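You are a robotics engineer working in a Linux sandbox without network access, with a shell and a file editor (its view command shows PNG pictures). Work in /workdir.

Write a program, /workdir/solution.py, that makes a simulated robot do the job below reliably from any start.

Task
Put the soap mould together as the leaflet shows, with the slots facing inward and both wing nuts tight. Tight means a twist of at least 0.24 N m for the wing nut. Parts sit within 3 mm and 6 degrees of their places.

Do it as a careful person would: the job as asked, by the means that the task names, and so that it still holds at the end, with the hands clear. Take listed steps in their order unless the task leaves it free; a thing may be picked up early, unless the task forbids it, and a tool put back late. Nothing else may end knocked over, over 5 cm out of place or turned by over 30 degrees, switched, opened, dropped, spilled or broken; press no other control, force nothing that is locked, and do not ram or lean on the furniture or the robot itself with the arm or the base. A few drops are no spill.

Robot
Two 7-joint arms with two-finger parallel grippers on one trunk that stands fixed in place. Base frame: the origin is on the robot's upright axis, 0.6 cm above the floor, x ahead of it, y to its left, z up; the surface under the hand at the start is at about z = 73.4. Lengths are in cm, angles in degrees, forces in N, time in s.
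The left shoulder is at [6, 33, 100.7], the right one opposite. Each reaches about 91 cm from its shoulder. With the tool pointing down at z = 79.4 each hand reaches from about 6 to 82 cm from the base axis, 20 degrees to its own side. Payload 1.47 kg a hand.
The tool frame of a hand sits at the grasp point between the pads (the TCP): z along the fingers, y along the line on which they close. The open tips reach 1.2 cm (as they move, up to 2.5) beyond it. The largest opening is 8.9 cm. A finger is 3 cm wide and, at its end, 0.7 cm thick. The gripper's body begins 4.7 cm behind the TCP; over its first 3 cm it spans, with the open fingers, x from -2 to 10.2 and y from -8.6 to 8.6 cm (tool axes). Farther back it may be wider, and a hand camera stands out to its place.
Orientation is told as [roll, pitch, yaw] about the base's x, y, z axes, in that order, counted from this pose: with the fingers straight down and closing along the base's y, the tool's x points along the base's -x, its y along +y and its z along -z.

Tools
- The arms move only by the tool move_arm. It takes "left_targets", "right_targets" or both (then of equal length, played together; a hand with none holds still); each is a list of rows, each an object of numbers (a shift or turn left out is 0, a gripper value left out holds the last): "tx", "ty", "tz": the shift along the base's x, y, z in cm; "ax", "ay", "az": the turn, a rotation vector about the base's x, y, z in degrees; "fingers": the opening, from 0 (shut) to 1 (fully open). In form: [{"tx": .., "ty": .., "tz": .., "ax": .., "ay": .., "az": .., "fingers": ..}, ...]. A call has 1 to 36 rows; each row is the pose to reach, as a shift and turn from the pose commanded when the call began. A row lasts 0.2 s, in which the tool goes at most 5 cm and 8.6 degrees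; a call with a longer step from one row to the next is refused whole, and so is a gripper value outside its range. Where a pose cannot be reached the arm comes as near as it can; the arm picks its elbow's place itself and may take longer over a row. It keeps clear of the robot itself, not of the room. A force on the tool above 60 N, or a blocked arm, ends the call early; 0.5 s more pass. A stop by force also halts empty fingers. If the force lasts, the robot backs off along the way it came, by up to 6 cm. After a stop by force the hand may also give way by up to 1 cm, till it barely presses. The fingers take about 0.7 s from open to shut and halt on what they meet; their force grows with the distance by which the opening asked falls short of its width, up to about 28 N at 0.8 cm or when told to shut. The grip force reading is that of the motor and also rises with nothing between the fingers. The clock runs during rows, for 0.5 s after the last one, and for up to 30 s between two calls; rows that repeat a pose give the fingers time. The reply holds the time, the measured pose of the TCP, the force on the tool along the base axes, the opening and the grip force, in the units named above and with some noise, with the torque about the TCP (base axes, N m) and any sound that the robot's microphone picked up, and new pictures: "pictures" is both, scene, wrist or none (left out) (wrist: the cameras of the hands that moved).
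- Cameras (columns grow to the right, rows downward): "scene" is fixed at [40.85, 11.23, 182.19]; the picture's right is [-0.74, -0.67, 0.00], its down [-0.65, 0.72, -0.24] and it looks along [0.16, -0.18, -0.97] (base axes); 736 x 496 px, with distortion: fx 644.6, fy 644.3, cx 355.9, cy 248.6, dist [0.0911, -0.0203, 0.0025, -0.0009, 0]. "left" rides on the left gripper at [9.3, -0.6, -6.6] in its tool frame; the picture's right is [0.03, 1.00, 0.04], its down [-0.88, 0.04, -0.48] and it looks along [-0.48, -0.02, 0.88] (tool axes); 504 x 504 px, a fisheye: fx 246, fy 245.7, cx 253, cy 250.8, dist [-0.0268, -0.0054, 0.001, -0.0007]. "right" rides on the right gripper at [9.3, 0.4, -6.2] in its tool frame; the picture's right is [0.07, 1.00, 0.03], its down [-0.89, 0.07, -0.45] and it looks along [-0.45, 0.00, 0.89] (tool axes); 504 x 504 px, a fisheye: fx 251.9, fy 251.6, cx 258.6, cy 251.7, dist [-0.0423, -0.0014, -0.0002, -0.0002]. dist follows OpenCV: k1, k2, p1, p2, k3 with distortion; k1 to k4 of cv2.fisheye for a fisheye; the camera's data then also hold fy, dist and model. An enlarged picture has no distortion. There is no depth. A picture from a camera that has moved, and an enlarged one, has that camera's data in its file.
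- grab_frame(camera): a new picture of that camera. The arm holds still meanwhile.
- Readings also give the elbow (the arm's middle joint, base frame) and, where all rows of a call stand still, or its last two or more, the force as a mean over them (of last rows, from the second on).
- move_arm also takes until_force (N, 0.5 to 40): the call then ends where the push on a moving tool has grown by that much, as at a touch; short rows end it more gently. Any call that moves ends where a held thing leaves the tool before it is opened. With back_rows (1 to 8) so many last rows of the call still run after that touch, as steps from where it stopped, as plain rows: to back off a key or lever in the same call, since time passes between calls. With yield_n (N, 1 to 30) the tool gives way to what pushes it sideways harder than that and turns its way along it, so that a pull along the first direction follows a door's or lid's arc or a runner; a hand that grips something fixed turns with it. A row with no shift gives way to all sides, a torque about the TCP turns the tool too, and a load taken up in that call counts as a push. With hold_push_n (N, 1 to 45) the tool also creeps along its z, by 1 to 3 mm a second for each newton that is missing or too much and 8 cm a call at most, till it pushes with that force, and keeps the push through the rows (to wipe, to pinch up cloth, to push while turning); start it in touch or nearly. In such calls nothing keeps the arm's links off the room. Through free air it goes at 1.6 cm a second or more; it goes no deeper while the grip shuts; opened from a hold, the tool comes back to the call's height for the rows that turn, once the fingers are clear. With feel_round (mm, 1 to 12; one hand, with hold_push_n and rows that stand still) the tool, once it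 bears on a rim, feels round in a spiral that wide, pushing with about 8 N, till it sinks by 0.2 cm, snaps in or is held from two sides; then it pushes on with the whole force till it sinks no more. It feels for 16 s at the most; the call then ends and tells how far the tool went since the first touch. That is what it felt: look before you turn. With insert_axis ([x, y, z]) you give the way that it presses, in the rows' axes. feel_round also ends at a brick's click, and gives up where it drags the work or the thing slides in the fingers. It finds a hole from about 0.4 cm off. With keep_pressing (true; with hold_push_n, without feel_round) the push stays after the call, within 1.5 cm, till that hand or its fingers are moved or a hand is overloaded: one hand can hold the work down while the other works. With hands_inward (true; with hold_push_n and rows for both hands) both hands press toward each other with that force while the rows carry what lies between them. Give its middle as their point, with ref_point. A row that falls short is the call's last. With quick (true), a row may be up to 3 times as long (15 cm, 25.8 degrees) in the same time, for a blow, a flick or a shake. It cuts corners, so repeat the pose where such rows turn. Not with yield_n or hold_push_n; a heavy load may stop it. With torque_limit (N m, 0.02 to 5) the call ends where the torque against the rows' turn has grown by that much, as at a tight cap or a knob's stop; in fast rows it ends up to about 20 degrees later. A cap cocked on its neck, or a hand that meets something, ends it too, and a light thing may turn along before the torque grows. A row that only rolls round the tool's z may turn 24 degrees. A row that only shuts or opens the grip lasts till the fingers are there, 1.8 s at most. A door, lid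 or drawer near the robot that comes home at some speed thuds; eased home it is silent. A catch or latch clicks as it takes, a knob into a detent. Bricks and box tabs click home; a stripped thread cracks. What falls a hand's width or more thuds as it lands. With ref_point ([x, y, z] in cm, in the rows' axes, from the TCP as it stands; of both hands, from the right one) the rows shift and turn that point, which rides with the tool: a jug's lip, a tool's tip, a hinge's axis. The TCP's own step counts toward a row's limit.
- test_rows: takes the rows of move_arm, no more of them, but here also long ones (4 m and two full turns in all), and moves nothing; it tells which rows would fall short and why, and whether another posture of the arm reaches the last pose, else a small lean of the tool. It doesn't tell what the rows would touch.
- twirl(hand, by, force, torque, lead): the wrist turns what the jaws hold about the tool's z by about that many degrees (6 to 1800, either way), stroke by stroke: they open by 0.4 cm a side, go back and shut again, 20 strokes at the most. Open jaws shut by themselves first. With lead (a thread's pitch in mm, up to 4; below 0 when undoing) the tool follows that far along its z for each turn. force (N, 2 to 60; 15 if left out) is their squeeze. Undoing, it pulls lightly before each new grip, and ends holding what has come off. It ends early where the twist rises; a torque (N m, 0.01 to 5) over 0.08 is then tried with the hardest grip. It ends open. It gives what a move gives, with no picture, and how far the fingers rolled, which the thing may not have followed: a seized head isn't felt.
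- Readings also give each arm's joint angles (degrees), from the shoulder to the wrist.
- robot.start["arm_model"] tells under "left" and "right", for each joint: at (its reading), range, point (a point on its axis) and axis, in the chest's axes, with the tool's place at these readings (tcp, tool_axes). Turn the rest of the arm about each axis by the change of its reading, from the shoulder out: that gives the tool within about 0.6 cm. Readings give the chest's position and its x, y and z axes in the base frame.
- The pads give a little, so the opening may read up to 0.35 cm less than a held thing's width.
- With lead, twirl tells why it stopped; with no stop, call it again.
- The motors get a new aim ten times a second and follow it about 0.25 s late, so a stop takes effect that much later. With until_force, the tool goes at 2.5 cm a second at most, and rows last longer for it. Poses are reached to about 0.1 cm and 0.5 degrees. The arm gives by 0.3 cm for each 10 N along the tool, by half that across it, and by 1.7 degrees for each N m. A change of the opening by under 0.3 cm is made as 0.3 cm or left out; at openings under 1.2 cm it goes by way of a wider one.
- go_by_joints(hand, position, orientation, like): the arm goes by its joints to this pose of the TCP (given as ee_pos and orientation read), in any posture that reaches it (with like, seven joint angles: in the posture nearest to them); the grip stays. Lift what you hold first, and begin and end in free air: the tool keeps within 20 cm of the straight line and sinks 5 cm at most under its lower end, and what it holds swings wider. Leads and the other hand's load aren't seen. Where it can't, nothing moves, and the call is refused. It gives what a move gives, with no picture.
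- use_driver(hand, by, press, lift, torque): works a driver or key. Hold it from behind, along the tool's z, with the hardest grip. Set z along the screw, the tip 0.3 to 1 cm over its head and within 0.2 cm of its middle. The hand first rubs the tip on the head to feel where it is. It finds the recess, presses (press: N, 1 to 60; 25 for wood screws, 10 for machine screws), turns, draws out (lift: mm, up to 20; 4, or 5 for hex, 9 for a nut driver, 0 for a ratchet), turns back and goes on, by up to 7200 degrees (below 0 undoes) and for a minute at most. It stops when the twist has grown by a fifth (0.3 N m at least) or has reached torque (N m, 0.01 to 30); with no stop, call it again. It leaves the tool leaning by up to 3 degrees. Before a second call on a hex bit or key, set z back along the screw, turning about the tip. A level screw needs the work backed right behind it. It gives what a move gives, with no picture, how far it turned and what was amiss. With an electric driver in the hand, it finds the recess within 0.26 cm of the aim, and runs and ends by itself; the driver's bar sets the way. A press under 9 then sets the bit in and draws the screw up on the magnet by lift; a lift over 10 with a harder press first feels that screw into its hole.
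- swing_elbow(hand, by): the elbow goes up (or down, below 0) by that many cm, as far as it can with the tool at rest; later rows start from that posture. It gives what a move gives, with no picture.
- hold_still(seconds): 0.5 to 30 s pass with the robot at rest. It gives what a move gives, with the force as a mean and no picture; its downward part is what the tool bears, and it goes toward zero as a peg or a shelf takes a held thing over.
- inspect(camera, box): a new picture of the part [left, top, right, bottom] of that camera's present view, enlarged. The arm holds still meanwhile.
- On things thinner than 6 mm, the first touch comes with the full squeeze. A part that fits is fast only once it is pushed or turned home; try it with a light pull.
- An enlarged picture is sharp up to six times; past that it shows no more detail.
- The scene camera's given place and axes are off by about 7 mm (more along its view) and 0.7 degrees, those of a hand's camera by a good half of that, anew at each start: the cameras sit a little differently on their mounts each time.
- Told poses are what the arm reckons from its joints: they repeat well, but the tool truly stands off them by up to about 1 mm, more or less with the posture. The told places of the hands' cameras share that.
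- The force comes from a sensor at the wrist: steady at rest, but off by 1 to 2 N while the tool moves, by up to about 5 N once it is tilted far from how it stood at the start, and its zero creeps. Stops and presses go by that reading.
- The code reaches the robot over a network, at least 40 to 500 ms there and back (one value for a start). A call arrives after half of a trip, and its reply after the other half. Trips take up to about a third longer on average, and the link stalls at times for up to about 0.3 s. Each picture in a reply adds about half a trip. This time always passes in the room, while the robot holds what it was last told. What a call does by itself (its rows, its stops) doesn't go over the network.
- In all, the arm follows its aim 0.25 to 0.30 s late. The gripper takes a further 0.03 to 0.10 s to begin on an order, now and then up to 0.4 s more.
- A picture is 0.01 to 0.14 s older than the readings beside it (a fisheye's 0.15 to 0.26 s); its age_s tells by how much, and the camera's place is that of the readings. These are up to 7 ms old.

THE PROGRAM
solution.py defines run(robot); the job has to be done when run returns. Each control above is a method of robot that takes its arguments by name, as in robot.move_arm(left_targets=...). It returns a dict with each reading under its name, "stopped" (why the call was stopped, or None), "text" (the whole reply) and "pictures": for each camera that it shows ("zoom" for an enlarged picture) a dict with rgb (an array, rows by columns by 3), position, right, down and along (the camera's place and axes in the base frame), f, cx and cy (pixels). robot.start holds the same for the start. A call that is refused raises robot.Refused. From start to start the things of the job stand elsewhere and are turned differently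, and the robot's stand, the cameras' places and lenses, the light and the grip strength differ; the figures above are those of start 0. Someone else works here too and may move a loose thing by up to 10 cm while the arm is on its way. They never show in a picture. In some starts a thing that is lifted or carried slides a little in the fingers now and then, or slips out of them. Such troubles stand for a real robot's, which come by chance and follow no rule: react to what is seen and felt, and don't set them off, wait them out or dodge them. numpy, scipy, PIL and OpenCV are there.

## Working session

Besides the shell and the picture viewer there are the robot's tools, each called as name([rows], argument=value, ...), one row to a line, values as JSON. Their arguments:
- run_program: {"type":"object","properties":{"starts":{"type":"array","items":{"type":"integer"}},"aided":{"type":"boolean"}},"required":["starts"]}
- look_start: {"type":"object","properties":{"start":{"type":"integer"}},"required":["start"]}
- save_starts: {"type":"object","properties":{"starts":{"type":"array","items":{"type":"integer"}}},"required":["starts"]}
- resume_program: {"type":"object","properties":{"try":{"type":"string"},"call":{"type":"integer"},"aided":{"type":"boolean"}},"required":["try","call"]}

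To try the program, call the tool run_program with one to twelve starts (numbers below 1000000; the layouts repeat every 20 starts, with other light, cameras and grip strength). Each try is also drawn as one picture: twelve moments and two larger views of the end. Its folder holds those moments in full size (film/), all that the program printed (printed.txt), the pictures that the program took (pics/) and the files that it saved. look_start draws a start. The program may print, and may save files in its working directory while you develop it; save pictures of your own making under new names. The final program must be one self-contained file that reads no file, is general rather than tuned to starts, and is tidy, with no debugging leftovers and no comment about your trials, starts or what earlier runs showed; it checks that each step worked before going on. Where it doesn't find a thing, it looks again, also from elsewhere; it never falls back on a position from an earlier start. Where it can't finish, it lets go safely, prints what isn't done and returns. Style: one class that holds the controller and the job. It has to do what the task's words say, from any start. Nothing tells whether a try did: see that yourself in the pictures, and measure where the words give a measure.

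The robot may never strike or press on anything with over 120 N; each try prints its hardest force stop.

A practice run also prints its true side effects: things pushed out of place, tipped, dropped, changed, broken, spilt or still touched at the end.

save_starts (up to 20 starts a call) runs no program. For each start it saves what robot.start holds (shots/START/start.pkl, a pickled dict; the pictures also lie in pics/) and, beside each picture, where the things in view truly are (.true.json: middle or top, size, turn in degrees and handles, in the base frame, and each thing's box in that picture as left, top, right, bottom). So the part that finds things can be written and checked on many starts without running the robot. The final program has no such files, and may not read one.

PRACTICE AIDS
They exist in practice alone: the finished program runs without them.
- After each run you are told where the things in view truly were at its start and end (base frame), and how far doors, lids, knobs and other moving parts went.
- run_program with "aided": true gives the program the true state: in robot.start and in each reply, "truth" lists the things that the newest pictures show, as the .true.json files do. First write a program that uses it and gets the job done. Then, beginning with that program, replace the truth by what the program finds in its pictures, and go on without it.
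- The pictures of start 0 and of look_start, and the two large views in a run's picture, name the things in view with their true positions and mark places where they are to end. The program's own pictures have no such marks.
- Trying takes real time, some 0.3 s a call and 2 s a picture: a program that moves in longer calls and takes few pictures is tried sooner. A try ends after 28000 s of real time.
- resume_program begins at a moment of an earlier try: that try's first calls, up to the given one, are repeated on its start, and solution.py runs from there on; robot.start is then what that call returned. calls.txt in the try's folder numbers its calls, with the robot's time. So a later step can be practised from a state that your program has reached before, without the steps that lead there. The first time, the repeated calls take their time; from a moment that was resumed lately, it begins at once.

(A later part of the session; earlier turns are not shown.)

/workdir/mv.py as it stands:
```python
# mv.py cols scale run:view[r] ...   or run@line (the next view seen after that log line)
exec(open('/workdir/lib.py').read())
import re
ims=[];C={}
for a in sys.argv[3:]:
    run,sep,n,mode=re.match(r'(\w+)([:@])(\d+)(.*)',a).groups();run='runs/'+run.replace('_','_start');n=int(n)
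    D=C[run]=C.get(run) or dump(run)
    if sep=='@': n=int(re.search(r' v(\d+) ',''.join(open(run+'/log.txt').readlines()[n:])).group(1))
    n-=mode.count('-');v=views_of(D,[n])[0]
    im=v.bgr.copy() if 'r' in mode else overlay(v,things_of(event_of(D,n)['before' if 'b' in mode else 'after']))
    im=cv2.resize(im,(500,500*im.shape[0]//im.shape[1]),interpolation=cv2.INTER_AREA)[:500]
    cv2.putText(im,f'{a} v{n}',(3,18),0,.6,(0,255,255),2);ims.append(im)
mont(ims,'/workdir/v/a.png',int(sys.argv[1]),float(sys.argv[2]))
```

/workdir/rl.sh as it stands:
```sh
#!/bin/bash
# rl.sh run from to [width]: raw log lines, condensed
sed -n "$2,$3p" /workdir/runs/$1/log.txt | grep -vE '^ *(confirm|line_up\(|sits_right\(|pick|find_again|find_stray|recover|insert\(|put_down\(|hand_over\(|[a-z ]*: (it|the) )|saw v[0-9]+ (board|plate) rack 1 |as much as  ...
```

run_program(starts=[60,61,63,64,67,70,74,76,78,79], aided=true)

```text
start 60: the program ran to its end; ended at 798 s after 336 calls; force stops 0; side effects: none; picture: runs/031_start60/film.png
truly, at the start (base frame, cm): mould base middle [53.0, -5.7, 78.3], turned -105.0 degrees; slotted board middle [66.4, -1.3, 77.2], turned -102.0 degrees; end board middle [60.7, 32.2, 76.5], turned 88.0 degrees; wooden yoke middle [60.8, -30.0, 74.6], turned 154.0 degrees; slotted board middle [71.9, -2.5, 77.2], turned -102.0 degrees; end board middle [60.0, 16.3, 76.5], turned 88.0 degrees; wooden yoke middle [71.9, -24.3, 74.6], turned -180.0 degrees; white divider middle [60.5, 28.2, 77.4], turned 88.0 degrees; white divider middle [60.3, 24.2, 77.4], turned 88.0 degrees; white divider middle [60.2, 20.3, 77.4], turned 88.0 degrees; wing nut middle [70.5, -41.4, 74.2], turned 58.0 degrees; wing nut middle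 [55.5, -27.7, 74.2], turned -12.0 degrees; divider rack middle [60.3, 24.2, 74.6], turned -92.0 degrees; board rack middle [69.1, -1.9, 74.6], turned -102.0 degrees
truly, at the end (base frame, cm): mould base middle [53.0, -5.7, 78.3], turned -105.0 degrees; slotted board middle [49.7, -4.9, 77.7], turned -105.0 degrees; end board middle [60.7, 32.2, 76.5], turned 88.0 degrees; wooden yoke middle [59.3, -33.3, 74.6], turned 159.0 degrees; slotted board middle [73.9, -24.7, 77.2], turned -116.0 degrees; end board middle [60.0, 16.3, 76.5], turned 88.0 degrees; wooden yoke middle [69.7, -37.5, 74.6], turned 158.0 degrees; white divider middle [60.5, 28.2, 77.4], turned 88.0 degrees; white divider middle [60.3, 24.2, 77.4], turned 88.0 degrees; white divider middle [60.2, 20.3, 77.4], turned 88.0 degrees; wing nut middle [70.5, -41.4, 74.2], turned 58.0 degrees; wing nut middle [54.6, -27.0, 74.2], turned -18.0 degrees

start 61: the program ran to its end; ended at 1118 s after 440 calls; force stops 0; side effects: none; picture: runs/031_start61/film.png
truly, at the start (base frame, cm): mould base middle [51.7, -4.6, 79.0], turned 103.0 degrees; slotted board middle [64.0, -3.0, 77.8], turned -89.0 degrees; end board middle [64.0, 31.7, 77.2], turned 131.0 degrees; wooden yoke middle [59.0, -37.5, 75.3], turned -25.0 degrees; slotted board middle [69.6, -2.9, 77.8], turned -89.0 degrees; end board middle [74.3, 19.7, 77.2], turned 131.0 degrees; wooden yoke middle [67.5, -46.9, 75.3], turned -77.0 degrees; white divider middle [66.6, 28.7, 78.1], turned 131.0 degrees; white divider middle [69.2, 25.7, 78.1], turned 131.0 degrees; white divider middle [71.7, 22.7, 78.1], turned 131.0 degrees; wing nut middle [39.7, -22.6, 74.9], turned -18.0 degrees; wing nut middle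 [45.6, -33.2, 74.9], turned -28.0 degrees; board rack middle [66.8, -2.9, 75.3], turned -89.0 degrees; divider rack middle [69.2, 25.7, 75.3], turned -49.0 degrees
truly, at the end (base frame, cm): mould base middle [53.8, -4.6, 79.0], turned 93.0 degrees; slotted board middle [50.0, -4.8, 78.4], turned -87.0 degrees; end board middle [54.4, -16.3, 78.8], turned -86.0 degrees; wooden yoke middle [59.0, -37.5, 75.3], turned -25.0 degrees; slotted board middle [57.5, -4.3, 78.4], turned 93.0 degrees; end board middle [53.0, 7.1, 79.0], turned -88.0 degrees; wooden yoke middle [67.5, -46.9, 75.3], turned -77.0 degrees; white divider middle [66.6, 28.7, 78.1], turned 131.0 degrees; white divider middle [69.2, 25.7, 78.1], turned 131.0 degrees; white divider middle [71.7, 22.7, 78.1], turned 131.0 degrees; wing nut middle [39.7, -22.6, 74.9], turned -18.0 degrees; wing nut middle [45.6, -33.2, 74.9], turned -28.0 degrees

start 63: the program ran to its end; ended at 2199 s after 1041 calls; force stops 0; side effects: none; picture: runs/031_start63/film.png
truly, at the start (base frame, cm): mould base middle [51.3, 7.2, 78.1], turned 105.0 degrees; slotted board middle [66.0, -2.1, 77.0], turned -105.0 degrees; end board middle [71.1, 34.3, 76.3], turned 92.0 degrees; wooden yoke middle [59.7, -24.1, 74.4], turned 48.0 degrees; slotted board middle [71.3, -3.5, 77.0], turned -105.0 degrees; end board middle [71.8, 18.4, 76.3], turned 92.0 degrees; wooden yoke middle [43.6, -33.3, 74.4], turned -86.0 degrees; white divider middle [71.3, 30.3, 77.2], turned 92.0 degrees; white divider middle [71.5, 26.3, 77.2], turned 92.0 degrees; white divider middle [71.6, 22.4, 77.2], turned 92.0 degrees; wing nut middle [71.9, -28.0, 74.0], turned -146.0 degrees; wing nut middle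 [48.0, -26.9, 74.0], turned -31.0 degrees
truly, at the end (base frame, cm): mould base middle [51.1, 7.3, 78.1], turned 104.0 degrees; slotted board middle [47.9, 6.4, 77.5], turned -76.0 degrees; end board middle [54.1, -4.3, 77.9], turned 104.0 degrees; wooden yoke middle [54.5, -6.1, 80.4], turned 104.0 degrees; slotted board middle [54.3, 8.1, 77.5], turned 104.0 degrees; end board middle [48.2, 18.7, 77.9], turned -76.0 degrees; wooden yoke middle [47.8, 20.6, 80.4], turned -76.0 degrees; white divider middle [51.1, 7.3, 78.8], turned 104.0 degrees; white divider middle [53.7, -1.0, 78.9], turned 160.0 degrees; white divider middle [52.6, 1.8, 78.8], turned -76.0 degrees; wing nut middle [54.5, -6.2, 83.2], turned 45.0 degrees; wing nut middle [47.7, 20.7, 83.3], turned 15.0 degrees

start 64: the program ran to its end; ended at 1821 s after 705 calls; force stops 0; side effects: none; picture: runs/031_start64/film.png
truly, at the start (base frame, cm): mould base middle [43.9, -3.3, 79.4], turned -100.0 degrees; slotted board middle [53.9, -4.8, 78.3], turned -95.0 degrees; end board middle [57.1, 35.4, 77.6], turned 75.0 degrees; wooden yoke middle [47.4, -28.7, 75.8], turned 99.0 degrees; slotted board middle [59.4, -5.3, 78.3], turned -95.0 degrees; end board middle [53.0, 20.3, 77.6], turned 75.0 degrees; wooden yoke middle [29.4, -20.2, 75.8], turned 100.0 degrees; white divider middle [56.1, 31.6, 78.5], turned -106.0 degrees; white divider middle [55.0, 27.9, 78.5], turned 75.0 degrees; white divider middle [54.0, 24.1, 78.5], turned 75.0 degrees; wing nut middle [28.1, -34.6, 75.4], turned 70.0 degrees; wing nut middle [61.5, -31.7, 75.4], turned 171.0 degrees; board rack middle [56.6, -5.1, 75.8], turned -95.0 degrees; divider rack middle [55.0, 27.9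, 75.8], turned -105.0 degrees
truly, at the end (base frame, cm): mould base middle [44.0, -3.2, 79.4], turned -100.0 degrees; slotted board middle [40.7, -2.7, 78.8], turned -100.0 degrees; end board middle [45.9, 8.4, 79.2], turned 81.0 degrees; wooden yoke middle [47.4, -28.7, 75.8], turned 99.0 degrees; slotted board middle [47.2, -3.8, 78.8], turned 80.0 degrees; end board middle [42.0, -14.8, 79.2], turned 81.0 degrees; wooden yoke middle [29.4, -20.2, 75.8], turned 100.0 degrees; white divider middle [56.0, 31.5, 78.5], turned -105.0 degrees; white divider middle [44.0, -3.2, 80.1], turned 80.0 degrees; white divider middle [45.0, 2.4, 80.1], turned -99.0 degrees; wing nut middle [28.1, -34.6, 75.4], turned 70.0 degrees; wing nut middle [61.5, -31.7, 75.4], turned 171.0 degrees; divider rack middle [55.0, 27.8, 75.8], turned -105.0 degrees

start 67: the program ran to its end; ended at 3424 s after 1511 calls; force stops 0; side effects: none; picture: runs/031_start67/film.png
truly, at the start (base frame, cm): mould base middle [40.7, -9.5, 78.8], turned -92.0 degrees; slotted board middle [55.3, 0.7, 77.7], turned -85.0 degrees; end board middle [43.2, 28.3, 77.0], turned 88.0 degrees; wooden yoke middle [46.3, -53.8, 75.2], turned 77.0 degrees; slotted board middle [60.7, 1.1, 77.7], turned -85.0 degrees; end board middle [42.7, 12.8, 77.0], turned 88.0 degrees; wooden yoke middle [62.1, -33.5, 75.2], turned 6.0 degrees; white divider middle [43.1, 24.4, 77.9], turned 88.0 degrees; white divider middle [42.9, 20.5, 77.9], turned 88.0 degrees; white divider middle [42.8, 16.7, 77.9], turned 88.0 degrees; wing nut middle [29.8, -33.2, 74.8], turned -163.0 degrees; wing nut middle [58.4, -49.2, 74.8], turned -7.0 degrees; board rack middle [58.0, 0.9, 75.2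], turned -85.0 degrees; divider rack middle [42.9, 20.5, 75.2], turned -92.0 degrees; leaflet middle [77.1, -5.2, 87.7], turned -86.0 degrees; unwrapped soap middle [79.0, -59.3, 76.2], turned -79.0 degrees
truly, at the end (base frame, cm): mould base middle [40.7, -9.4, 78.8], turned -93.0 degrees; slotted board middle [37.5, -9.3, 78.2], turned -93.0 degrees; end board middle [40.2, -21.0, 78.6], turned -93.0 degrees; wooden yoke middle [41.4, 4.1, 81.0], turned 87.0 degrees; slotted board middle [44.0, -9.5, 78.2], turned 87.0 degrees; end board middle [41.2, 2.1, 78.6], turned 87.0 degrees; wooden yoke middle [40.1, -22.9, 81.0], turned 87.0 degrees; white divider middle [41.0, -3.8, 79.5], turned 88.0 degrees; white divider middle [40.4, -15.0, 79.5], turned 88.0 degrees; white divider middle [40.7, -9.4, 79.5], turned 88.0 degrees; wing nut middle [41.3, 4.1, 83.2], turned 130.0 degrees; wing nut middle [40.1, -22.9, 83.2], turned 136.0 degrees; divider rack middle [42.8, 20.6, 75.2], turned -91.0 degrees

start 70: the program ran to its end; ended at 2398 s after 1116 calls; force stops 0; side effects: none; picture: runs/031_start70/film.png
truly, at the start (base frame, cm): mould base middle [50.9, 14.9, 79.1], turned -68.0 degrees; slotted board middle [65.0, 18.5, 77.9], turned -75.0 degrees; end board middle [51.8, 54.7, 77.3], turned 102.0 degrees; wooden yoke middle [74.6, -3.7, 75.4], turned 69.0 degrees; slotted board middle [70.2, 20.7, 77.9], turned -74.0 degrees; end board middle [55.0, 39.2, 77.3], turned 102.0 degrees; wooden yoke middle [69.7, -11.4, 75.4], turned -119.0 degrees; white divider middle [52.6, 50.9, 78.2], turned 101.0 degrees; white divider middle [53.4, 47.0, 78.2], turned 102.0 degrees; white divider middle [54.2, 43.1, 78.2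], turned 102.0 degrees; wing nut middle [58.2, -5.0, 75.0], turned 177.0 degrees; wing nut middle [53.4, -23.6, 75.0], turned -38.0 degrees; divider rack middle [53.4, 47.0, 75.4], turned -78.0 degrees; board rack middle [67.5, 20.0, 75.4], turned -74.0 degrees
truly, at the end (base frame, cm): mould base middle [50.9, 14.9, 79.1], turned -68.0 degrees; slotted board middle [47.8, 13.6, 78.4], turned -68.0 degrees; end board middle [46.4, 25.8, 78.9], turned 112.0 degrees; wooden yoke middle [45.8, 27.7, 81.3], turned -68.0 degrees; slotted board middle [54.0, 16.1, 78.4], turned 112.0 degrees; end board middle [55.3, 3.9, 78.9], turned 112.0 degrees; wooden yoke middle [56.1, 2.1, 81.3], turned -68.0 degrees; white divider middle [51.0, 14.9, 79.8], turned 112.0 degrees; white divider middle [53.1, 9.6, 79.8], turned 112.0 degrees; white divider middle [48.8, 20.2, 79.8], turned -67.0 degrees; wing nut middle [56.1, 2.0, 83.6], turned 180.0 degrees; wing nut middle [45.7, 27.7, 83.6], turned 47.0 degrees; divider rack middle [53.4, 47.0, 75.4], turned -78.0 degrees

start 74: the program ran to its end; ended at 870 s after 445 calls; force stops 0; side effects: none; picture: runs/031_start74/film.png
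truly, at the start (base frame, cm): mould base middle [56.4, 3.1, 78.6], turned -111.0 degrees; slotted board middle [71.3, 5.5, 77.4], turned -83.0 degrees; end board middle [66.2, 42.6, 76.8], turned 64.0 degrees; wooden yoke middle [73.8, -40.7, 74.9], turned -139.0 degrees; slotted board middle [76.8, 6.2, 77.4], turned -83.0 degrees; end board middle [59.3, 28.4, 76.8], turned 64.0 degrees; wooden yoke middle [51.9, -30.4, 74.9], turned 59.0 degrees; white divider middle [64.5, 39.0, 77.7], turned 64.0 degrees; white divider middle [62.8, 35.5, 77.7], turned 64.0 degrees; white divider middle [61.1, 32.0, 77.7], turned 64.0 degrees; wing nut middle [85.6, -23.2, 74.5], turned -15.0 degrees; wing nut middle [73.8, -21.3, 74.5], turned 178.0 degrees
truly, at the end (base frame, cm): mould base middle [56.4, 3.1, 78.6], turned -111.0 degrees; slotted board middle [53.3, 4.3, 77.9], turned -111.0 degrees; end board middle [66.2, 42.6, 76.8], turned 64.0 degrees; wooden yoke middle [73.8, -40.7, 74.9], turned -139.0 degrees; slotted board middle [59.5, 2.0, 77.9], turned 69.0 degrees; end board middle [59.2, -46.6, 74.2], turned -73.0 degrees; wooden yoke middle [51.9, -30.4, 74.9], turned 59.0 degrees; white divider middle [64.5, 39.0, 77.7], turned 64.0 degrees; white divider middle [62.8, 35.5, 77.7], turned 64.0 degrees; white divider middle [61.1, 32.0, 77.7], turned 64.0 degrees; wing nut middle [85.6, -23.2, 74.5], turned -15.0 degrees; wing nut middle [73.8, -21.3, 74.5], turned 178.0 degrees; divider rack middle [62.8, 35.5, 74.9], turned -116.0 degrees

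start 76: the program ran to its end; ended at 4585 s after 1813 calls; force stops 0; side effects: none; picture: runs/031_start76/film.png
truly, at the start (base frame, cm): mould base middle [40.2, -5.5, 79.2], turned -84.0 degrees; slotted board middle [51.6, -3.4, 78.1], turned -93.0 degrees; end board middle [60.0, 34.9, 77.4], turned 102.0 degrees; wooden yoke middle [55.9, -23.9, 75.6], turned -115.0 degrees; slotted board middle [57.0, -4.2, 78.1], turned -92.0 degrees; end board middle [63.1, 19.6, 77.4], turned 102.0 degrees; wooden yoke middle [42.6, -34.4, 75.6], turned 126.0 degrees; white divider middle [60.8, 31.1, 78.3], turned 102.0 degrees; white divider middle [61.6, 27.3, 78.3], turned 102.0 degrees; white divider middle [62.4, 23.4, 78.3], turned 102.0 degrees; wing nut middle [46.2, -25.4, 75.2], turned -171.0 degrees; wing nut middle [62.3, -14.0, 75.2], turned 55.0 degrees; board rack middle [54.3, -4.1, 75.6], turned -92.0 degrees
truly, at the end (base frame, cm): mould base middle [40.3, -7.3, 79.2], turned -77.0 degrees; slotted board middle [37.1, -8.1, 78.5], turned -77.0 degrees; end board middle [43.0, -18.7, 79.0], turned 103.0 degrees; wooden yoke middle [46.0, 22.1, 75.6], turned -78.0 degrees; slotted board middle [43.9, -6.5, 78.6], turned 103.0 degrees; end board middle [37.9, 4.0, 79.0], turned 103.0 degrees; wooden yoke middle [37.7, -26.6, 75.5], turned 115.0 degrees; white divider middle [41.3, -10.5, 78.1], turned 13.0 degrees; white divider middle [40.5, -7.3, 79.9], turned 103.0 degrees; white divider middle [39.2, -1.8, 79.9], turned -77.0 degrees; wing nut middle [46.2, -25.4, 75.2], turned -171.0 degrees; wing nut middle [62.3, -14.0, 75.2], turned 55.0 degrees; divider rack middle [61.6, 27.4, 75.6], turned -78.0 degrees

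start 78: the program ran to its end; ended at 2602 s after 1204 calls; force stops 0; side effects: none; picture: runs/031_start78/film.png
truly, at the start (base frame, cm): mould base middle [49.4, 2.6, 77.8], turned 84.0 degrees; slotted board middle [64.0, 1.9, 76.7], turned -93.0 degrees; end board middle [63.0, 43.5, 76.1], turned 94.0 degrees; wooden yoke middle [60.9, -23.7, 74.3], turned -1.0 degrees; slotted board middle [69.3, 1.6, 76.7], turned -93.0 degrees; end board middle [64.1, 28.3, 76.1], turned 94.0 degrees; wooden yoke middle [66.8, -40.1, 74.3], turned -60.0 degrees; white divider middle [63.3, 39.7, 77.0], turned 94.0 degrees; white divider middle [63.6, 35.9, 77.0], turned 94.0 degrees; white divider middle [63.8, 32.1, 77.0], turned 94.0 degrees; wing nut middle [41.6, -24.2, 73.9], turned 38.0 degrees; wing nut middle [75.1, -20.6, 73.9], turned 135.0 degrees; board rack middle [66.6, 1.7, 74.3], turned -93.0 degrees; divider rack middle [63.6, 35.9, 74.3], turned -86.0 degrees
truly, at the end (base frame, cm): mould base middle [49.6, 3.3, 77.8], turned 84.0 degrees; slotted board middle [46.4, 3.7, 77.2], turned -96.0 degrees; end board middle [48.3, -8.1, 77.6], turned 83.0 degrees; wooden yoke middle [48.0, -10.0, 80.0], turned 83.0 degrees; slotted board middle [52.8, 2.9, 77.2], turned 83.0 degrees; end board middle [50.8, 14.6, 77.6], turned 83.0 degrees; wooden yoke middle [51.1, 16.5, 80.0], turned -97.0 degrees; white divider middle [49.0, -2.1, 78.5], turned -97.0 degrees; white divider middle [49.6, 3.2, 78.5], turned -97.0 degrees; white divider middle [51.0, 31.3, 76.4], turned 94.0 degrees; wing nut middle [47.6, -4.0, 76.0], turned -47.0 degrees; wing nut middle [48.1, -10.0, 82.7], turned 25.0 degrees; divider rack middle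 [63.6, 35.9, 74.3], turned -86.0 degrees

start 79: the program ran to its end; ended at 2570 s after 1145 calls; force stops 0; side effects: none; picture: runs/031_start79/film.png
truly, at the start (base frame, cm): mould base middle [58.4, 6.5, 79.1], turned -86.0 degrees; slotted board middle [70.8, 10.8, 77.9], turned -93.0 degrees; end board middle [68.0, 46.6, 77.3], turned 56.0 degrees; wooden yoke middle [61.8, -18.3, 75.4], turned 86.0 degrees; slotted board middle [76.2, 10.5, 77.9], turned -93.0 degrees; end board middle [59.3, 33.6, 77.3], turned 56.0 degrees; wooden yoke middle [69.4, -25.3, 75.4], turned 58.0 degrees; white divider middle [65.8, 43.3, 78.2], turned 56.0 degrees; white divider middle [63.6, 40.1, 78.2], turned 56.0 degrees; white divider middle [61.5, 36.8, 78.2], turned 56.0 degrees; wing nut middle [78.0, -11.9, 75.0], turned -25.0 degrees; wing nut middle [41.6, -30.4, 75.0], turned 27.0 degrees
truly, at the end (base frame, cm): mould base middle [58.4, 6.6, 79.1], turned -86.0 degrees; slotted board middle [55.2, 6.4, 78.4], turned -86.0 degrees; end board middle [57.7, 18.3, 78.9], turned 94.0 degrees; wooden yoke middle [57.7, 20.2, 81.3], turned -86.0 degrees; slotted board middle [61.7, 6.8, 78.4], turned 93.0 degrees; end board middle [59.2, -5.1, 78.9], turned -86.0 degrees; wooden yoke middle [59.3, -7.0, 81.3], turned 93.0 degrees; white divider middle [58.1, 12.2, 79.7], turned 94.0 degrees; white divider middle [58.5, 6.6, 79.7], turned 94.0 degrees; white divider middle [58.8, 0.9, 79.7], turned 94.0 degrees; wing nut middle [59.3, -7.1, 83.6], turned -164.0 degrees; wing nut middle [57.6, 20.2, 83.6], turned -80.0 degrees; divider rack middle [63.6, 40.0, 75.4], turned -124.0 degrees
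```

```bash
cd /workdir && mkdir -p old/src_031 && cp src/* old/src_031/ && python3 sm.py 031 | sed -E 's/(NSv[0-9]+ )(NSv[0-9]+ )+/\1.. /g; s/(NSv[0-9]+ fsFa )(NSv[0-9]+ fsFa )+/\1... /g' | cut -c1-800
```

```text
031_start60 cal.71 B !50:heard: thud <52> fsT fetch NSv45 <66:it is not where it was> fsT fetch NSv59 v59bo.73f.72 fsT hand B NSv76 <120:it is not where it was> fsFa NSv78 .. fsFa fsFa fsFa fsFa fsFa fsFa RuntimeError: the board is not in sight ***board RuntimeError('the board is not in sight')
031_start61 cal.72 B B E !91:heard: thud <93> fsT hand E <138> fsT fetch push fsT hand v107?.45e0.9 v107?.17e0.9 sits_right=Fa v110?.48e0.6 v110?.45e0.6 sits_right=Fa v118en.75e0.4 fsT righ righ fetch v120en.36 <210:the fingers missed it> v126ba.38 v126en.80e0.4 fsT ***end board RuntimeError('no end board can be taken')
031_start63 cal.69 B B E !89:heard: thud <91> fsT E <129> fsT D <168> fsT D <219> NSv118 fsFa NSv120 .. fsFa NSv148 fsFa ... RuntimeError: the divider is not in sight ***divider RuntimeError('the divider is not in sight') D <325> fsT fetch fsT hand Y righ <389> fsT <408> v223ba.43 fsT v228ba.42 v237?.25 Y righ hand W put_ <509> fsT put_ <540> fsT W put_ put_ v302ba.40
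031_start64 cal.73 B <51> fsT B <72> fsT E <111> fsT wigg E <162> fsT hand v99en.37 D !207:heard: thud <209> fsT hand D <267> fsT hand D <304:it is not where it was> fsFa <316:it is not where it was> fsFa <328:it is not where it was> fsFa <340:it is not where it was> fsFa <352:it is not where it was> fsFa <364:it is not where it was> fsFa <376:it is not where it was> fsFa <388:it is not where it was> fsFa <400:it is not where it was> fsFa <412:it is not where it was> fsFa <424:it is not where it was> fsFa <436:it is not where it was> fsFa <448:it is not where it was> fsFa <460:it is not where it was> fsFa RuntimeError: the divider could not be fitted ***divider RuntimeError('the divider could not be fitted')
031_start67 cal.70 B <51> fsT B <71> fsT E <91> fsT fetch fsT E <154> fsT hand v102en.44 D !204:heard: thud <206> fsT fetch fsT fetch fsT hand <263> fsT fetch fsT pick=Fa hand D <334> fsT D <373> fsT fetch fsT hand Y <453> fsT <468> fsT <485> fsT v252yo.41 hand Y NSv267 <523:it is not where it was> fsT hand W put_ <576> fsT put_ put_ <616> v310wi.58e1.0 fsT put_ pick=Fa put_ W fetch v327wi.48e1.0 pick=Fa fetch NSv329 <688:it is not where it was> v335wi.62e1.1 fsT fetch NSv337 <703:it is not where it was> v343wi.61e0.9 fsT fetch NSv345 <718:it is not where it was> v351wi.62e1.0 fsT fetch push fsT put_ <748> fsT put_ T0.35 T0.52 T0.32
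031_start70 cal.73 B <51> fsT wigg B <95> fsT E !114:heard: thud <116> fsT E <153> fsT hand D <198> fsT D <238> fsT fetch fsT hand D <303> fsT fetch fsT hand Y <367> fsT <388> NSv195 fsFa hand Y hand v216yo.52e0.4 W <457> fsT W put_ <490> fsT put_ T0.41 T0.35 T0.42
031_start74 cal.79 B v37bo.40 B E <90> fsT <121:it does not line up with its seat> !129:right hand out of reach, approached as far as the arm can: row 30 (row fsT <147:the hand did not get to it> fsT <169:the hand did not get to it> fsT <191:the hand did not get to it> fsT <213:the hand did not get to it> fsT <235:the hand did not get to it> fsT <257:the hand did not get to it> fsT <279:the hand did not get to it> fsT <301:the hand did not get to it> fsT <323:the hand did not get to it> fsT <345:the hand did not get to it> fsT <367:the hand did not get to it> fsT <389:the hand did not get to it> fsT RuntimeError: the end board could not be fitted ***end board RuntimeError('the end board could not be fitted')
031_start76 cal.75 B B E <90> fsT fetch NSv63 <104:it is not where it was> v69en.60e0.6 fsT fetch NSv71 <118:it is not where it was> v77en.57e0.7 fsT fetch NSv79 <132:it is not where it was> fsT fetch v87en.39 fsT v105ba.44 E !194:heard: thud <196> fsT fetch fsT D <259> NSv151 fsFa NSv153 .. fsFa NSv181 fsFa ... RuntimeError: the divider is not in sight ***divider RuntimeError('the divider is not in sight') D <364> fsT wigg D righ <408> fsT fetch push fsT fetch fsT hand Y righ NSv261 <480:it is not where it was> fsT <500> v275ba.44 fsT <555:it does not go into its seat> fsT righ <612:it does not go into its seat> fsT righ <669:it does not go into its seat> fsT righ <723:it does not go into its seat> fsT righ <777:it does not go into its seat> fsT righ <834:it does not go into its seat> fsT
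031_start78 cal.69 B <50> fsT B <90> fsT E !109:heard: thud <111> fsT wigg E <153> fsT D <192> fsT hand D <239> NSv125 fsFa NSv127 .. v135di.49e7.7 NSv137 <258:it is not where it was> v143di.44e0.7 fsT v145di.44e0.7 hand v147di.50e2.9 v151di.47e2.7 <279:the fingers missed it> fsT hand D <341> NSv190 fsFa NSv192 .. fsFa NSv220 fsFa ... RuntimeError: the divider is not in sight ***divider RuntimeError('the divider is not in sight') Y <443> fsT <461> fsT hand v268yo.43 Y v283yo.40 hand v289yo.43e0.4 v297yo.43 W put_ <557> fsT NSv312 <570:it is not where it was> fsT fetch fsT put_ put_ <624> fsT put_ pick=Fa put_ v352ba.42 W ***wing nut RuntimeError('no wing nut can be taken')
031_start79 cal.74 B !50:heard: thud <52> fsT B <73> fsT E <93> fsT fetch fsT E <155> fsT v98ba.38 D <193> fsT hand D <239> fsT hand D <283> fsT fetch fsT hand Y <359> fsT <378> fsT hand Y hand W put_ <458> fsT put_ <488> fsT W put_ <543:the fingers missed it> fsT T0.42 T0.42 T0.63
```

```bash
cd /workdir && ./rl.sh 031_start64 298 318 200;echo; ./rl.sh 031_start74 94 150 210 | cut -c1-210 | awk '!s[substr($0,1,60)]++' | head -30
```

```text
place(divider) t=1414 call=556
choose -> [divider<[55.98 31.64 75.13][-. -. 75.2]> plan(left w0 pt[-. -. 6.] at<[55.98 31.64 82.77][-. . 165.2]> to<[43.06 -8.82 84.4][. .1 170.6]> seat 1 cost .01)] 
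saw v164 plate rack 2 .57/1 moved [-.03 .01 -.02] [.1 . .2] TRUE [.03 -.02 .02]
MISHAP it is not where it was
saw v166 plate rack 2 .74/1 moved [.03 .01 -.06] [-.1 -.3 -.1] TRUE [.04 -.05 .08]
choose -> [divider<[55.99 31.7 75.15][. -.4 76.7]> plan(left w0 pt[-. . 6.] at<[55.98 31.66 82.78][-.4 . 166.7]> to<[43.06 -8.82 84.4][. .1 170.6]> seat 1 cost .01)] 
saw v168 plate rack 2 .53/1 moved [-.03 -.02 -.03] [.1 -. .1] TRUE [.03 -.02 .03]
MISHAP it is not where it was

saw v61 base 3 .67/1 moved [.05 . -.12] [-.1 -. -.1] TRUE [-.04 -.04 .13]
saw v61 plate rack 5 .66/1 moved [.04 -.01 -.02] [. -. .2] TRUE [-.02 .01 -.03]
saw v61 end board 1 .69/15 moved [.54 -2.49 -6.39] [-81.4 -39.3 15.9] TRUE [-.05 .02 .04]
choose -> [end board<[63.13 13.72 78.96][-89.9 -15.7 105.1]> plan(right w0 pt[. -2.15 4.35] at<[58.31 11.31 82.78][29.3 -56.5 -10.]> to<[55.93 -9.26 81.1][. 29.9 -20.9]> seat 0 cost 6.43)] 
saw v63 end board 1 .63/1 moved [.15 -.01 .15] [.8 -1.9 .1] TRUE [.1 . -.03]
set_fingers -> 1 
saw v66 base 3 .66/1 moved [.01 -.04 -.11] [-.1 -. .1] TRUE [-.07 -.04 .12]
saw v67 end board 1 .57/2 moved [-.07 .03 -.18] [-1.4 -.5 .2] TRUE [-.04 .04 .07]
saw v70 base 3 .67/1 moved [.01 -.01 -.11] [-.1 -. -.] TRUE [-.07 -.04 .12]
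saw v71 end board 1 .55/2 moved [.02 -.01 -.01] [-.2 -.2 -.1] TRUE [-.05 .03 .06]
saw v74 base 3 .66/1 moved [. -.01 -.11] [-.1 -.1 .] TRUE [-.07 -.04 .12]
saw v75 end board 1 .49/22 moved [-.04 .01 .] [.2 .3 -.] TRUE [-.05 .04 .07]
saw v78 base 3 .67/1 moved [. -.01 -.11] [-.1 -. -.] TRUE [-.07 -.04 .12]
saw v79 end board 1 .52/2 moved [.04 -.01 .] [-.2 -.5 -.2] TRUE [-.04 .02 .06]
saw v82 base 3 .66/1 moved [.01 -.01 -.11] [-.1 -.1 .] TRUE [-.07 -.04 .12]
saw v83 end board 1 .46/22 moved [-.03 .02 -.01] [.2 .3 -.1] TRUE [-.06 .04 .07]
saw v86 base 3 .66/1 moved [. -.01 -.11] [-.1 -. -.] TRUE [-.07 -.04 .12]
saw v87 end board 1 .53/22 moved [.04 -. .01] [.1 -.3 -.3] TRUE [-.04 .02 .06]
MISHAP it does not line up with its seat
play short <[56. -46. 79.76][29. -56.3 -7.7]> at <[55.99 -45.97 80.67][29.1 -56.2 -7.7]> [-.1 -.5 .2] [-65.4 46.5 23.6 127.5 -79.6 -42.6 -156.3]
set_fingers -> 3.48 
! 258 None right hand out of reach, approached as far as the arm can: row 30 (row 30: joint 5, 7 at its end (1 is at the shoulder); short by .1 cm and 7.0 degrees)
play short <[57.81 -41.79 99.77][. -12. -67.]> at <[57.02 -43.74 99.78][-18.8 22.8 152.5]> [-.2 -.2 -.2] [-45.6 19.2 32.3 90.5 -174. -47.8 -176.5]
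! 260 None right hand out of reach, approached as far as the arm can: row 4 (row 4: joint 5, 7 at its end (1 is at the shoulder); short by .7 cm and 5.0 degrees)
play short <[53.3 -43.3 99.78][. 5. 168.]> at <[56.44 -43.4 99.86][-14.9 20.4 154.9]> [.1 -.4 -.2] [-37.8 19.7 25.5 87.6 -176.2 -52.2 -174.6]
! 268 None right hand out of reach, approached as far as the arm can: row 11 (row 11: joint 5, 6 at its end (1 is at the shoulder); short by .4 cm and 6.0 degrees)
play short <[58.11 -43.36 99.77][. -5. 98.]> at <[57.69 -43.82 99.71][-1.3 -5.5 86.9]> [-.4 -.4 -.6] [-10.9 54.2 -14.7 31.6 -162.4 -95.2 -104.9]
! 270 None right hand out of reach, approached as far as the arm can: row 4 (row 4: joint 5, 6 at its end (1 is at the shoulder); short by .1 cm and 3.0 degrees)
play short <[58.31 -44.94 99.77][. -5. -122.]> at <[57.71 -43.84 99.7][-1.8 -4.5 95.7]> [-.3 -.1 -.1] [-10.9 55. -14. 30. -163.7 -95.8 -113.]
! 272 None right hand out of reach, approached as far as the arm can: row 13 (row 13: joint 5, 7 at its end (1 is at the shoulder); short by .1 cm and 3.0 degrees)
```

```bash
cd /workdir && ./rl.sh 031_start60 48 126 200; python3 mv.py 4 0.8 031_64@301 031_60:43 031_60:45 031_60:76
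```

```text
! 121 None heard: thud
DROP board 17 28
MISHAP it slipped out of the fingers
saw v43 base 1 .68/1 moved [-.02 . -.11] [-. -.1 .1] TRUE [.03 .08 .08]
saw v43 board rack 2 .52/1 moved [.03 -.14 -.05] [. . .8] TRUE [.08 .02 -.]
saw v43 board 1 .77/9 flip .42 moved [-1.35 8.55 -11.07] [-65.8 .8 1.6] TRUE [-.1 .01 .02]
choose -> [board<[59.42 -5.73 74.48][-65.7 1.5 -104.2]> plan(right wNone pt[8.42 -.21 6.06] at<[63.17 -15.95 78.52][29.1 -13.6 54.4]>)] 
NOT SEEN v45 board 1 .26/2 flip .00 moved [. . .] [. . .] TRUE [-.1 .01 .02]
MISHAP it is not where it was
saw v51 base 1 .66/1 moved [-. -.02 -.09] [-. . -.1] TRUE [.02 .08 .06]
saw v51 board rack 2 .55/1 moved [. -.02 -.07] [-.1 . -.2] TRUE [.05 .02 .02]
saw v51 board 1 .57/9 flip .53 moved [-.01 -.32 5.8] [-175.1 .3 -.1] TRUE [-.03 -.02 -.03]
choose -> [board<[64.41 -7.04 77.16][119.1 1.3 -104.2]> plan(right wNone pt[13.31 .07 .09] at<[61.47 -20.45 77.94][-35. . -145.1]>)] 
saw v53 board 1 .65/1 flip .00 moved [.03 .02 .14] [-.5 -.1 -.2] TRUE [.11 -.02 -.]
set_fingers -> 2.21 
! 178 stopped in row 13 (right hand): the held thing left the tool
saw v59 base 1 .64/1 moved [.07 .03 -.06] [-.1 -.4 -.1] TRUE [.05 .04 .03]
saw v59 yoke 1 .47/3 moved [-.13 3.74 -.03] [-.1 .1 5.2] TRUE [-. .03 -.02]
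NOT SEEN v59 wing nut 1 .24/2 moved [. . .] [. . .] TRUE [-.85 .67 -.03]
saw v59 board 1 .73/10 flip .72 moved [-1.54 -4.16 1.71] [-15.1 -26.5 7.1] TRUE [.03 .02 .04]
choose -> [board<[57.51 -33.04 76.25][101.7 3.9 -131.1]> plan(right w1 pt[-8.5 -. 2.95] at<[60.66 -24.55 77.81][11.7 . -131.9]> ~ left w0 pt[. . 4.7] at<[49.73 -4.88 80.75][-.1 . 74.8]> to<[49.73 -4.8
saw v61 board 1 .75/1 flip .00 moved [.04 .07 .02] [.3 -.3 .1] TRUE [.07 .02 -.]
set_fingers -> 5.88 
saw v63 board 1 .68/4 flip .60 moved [-.05 .03 .05] [.5 -. .2] TRUE [-.02 .01 -.07]
saw v67 board 1 .65/4 flip .59 moved [.04 -.01 .] [.5 -.1 -.2] TRUE [.03 -.07 -.03]
set_fingers -> 1.2 
set_fingers -> 7.51 
saw v70 base 1 .82/1 moved [-.02 -.03 -.01] [-. -.1 .1] TRUE [.03 .08 -.02]
saw v71 board 1 .69/4 flip .27 moved [-.05 -.02 -.07] [. .2 .] TRUE [.02 -.05 -.04]
lower -> -.107 entry .80 short -.20 F [.5 .1 2.] off [-.04 .] [.1 .1 .11]
set_fingers -> 2 
saw v73 base 2 .66/1 moved [. .01 -.04] [-.1 -. .] TRUE [.06 .07 .01]
seated? [v72 v73 v74] .64 [-.01 .02 -.08] [-.1 -.2 -.] TRUE [-.03 .01 -.03]
seated? [v72 v73 v74] .64 [-.01 .02 -.08] [-.1 -.2 -.] TRUE [-.03 .01 -.03]
sits_right -> True 
place(board) t=602 call=249
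choose -> [board<[72.02 -2.49 74.19][.1 -. -101.4]> plan(right w0 pt[4.5 . 4.7] at<[71.08 -7.13 80.38][-.1 -10. 78.6]> to<[57.38 -2.06 81.01][.1 -10. -105.1]> seat 0 cost 1.15)] 
NOT SEEN v76 board rack 2 .03/2 moved [. . .] [. . .] TRUE [-16.35 -3.78 3.65]
MISHAP it is not where it was
NOT SEEN v78 board rack 2 .00/0 moved [. . .] [. . .] TRUE [-16.35 -3.78 3.65]
```

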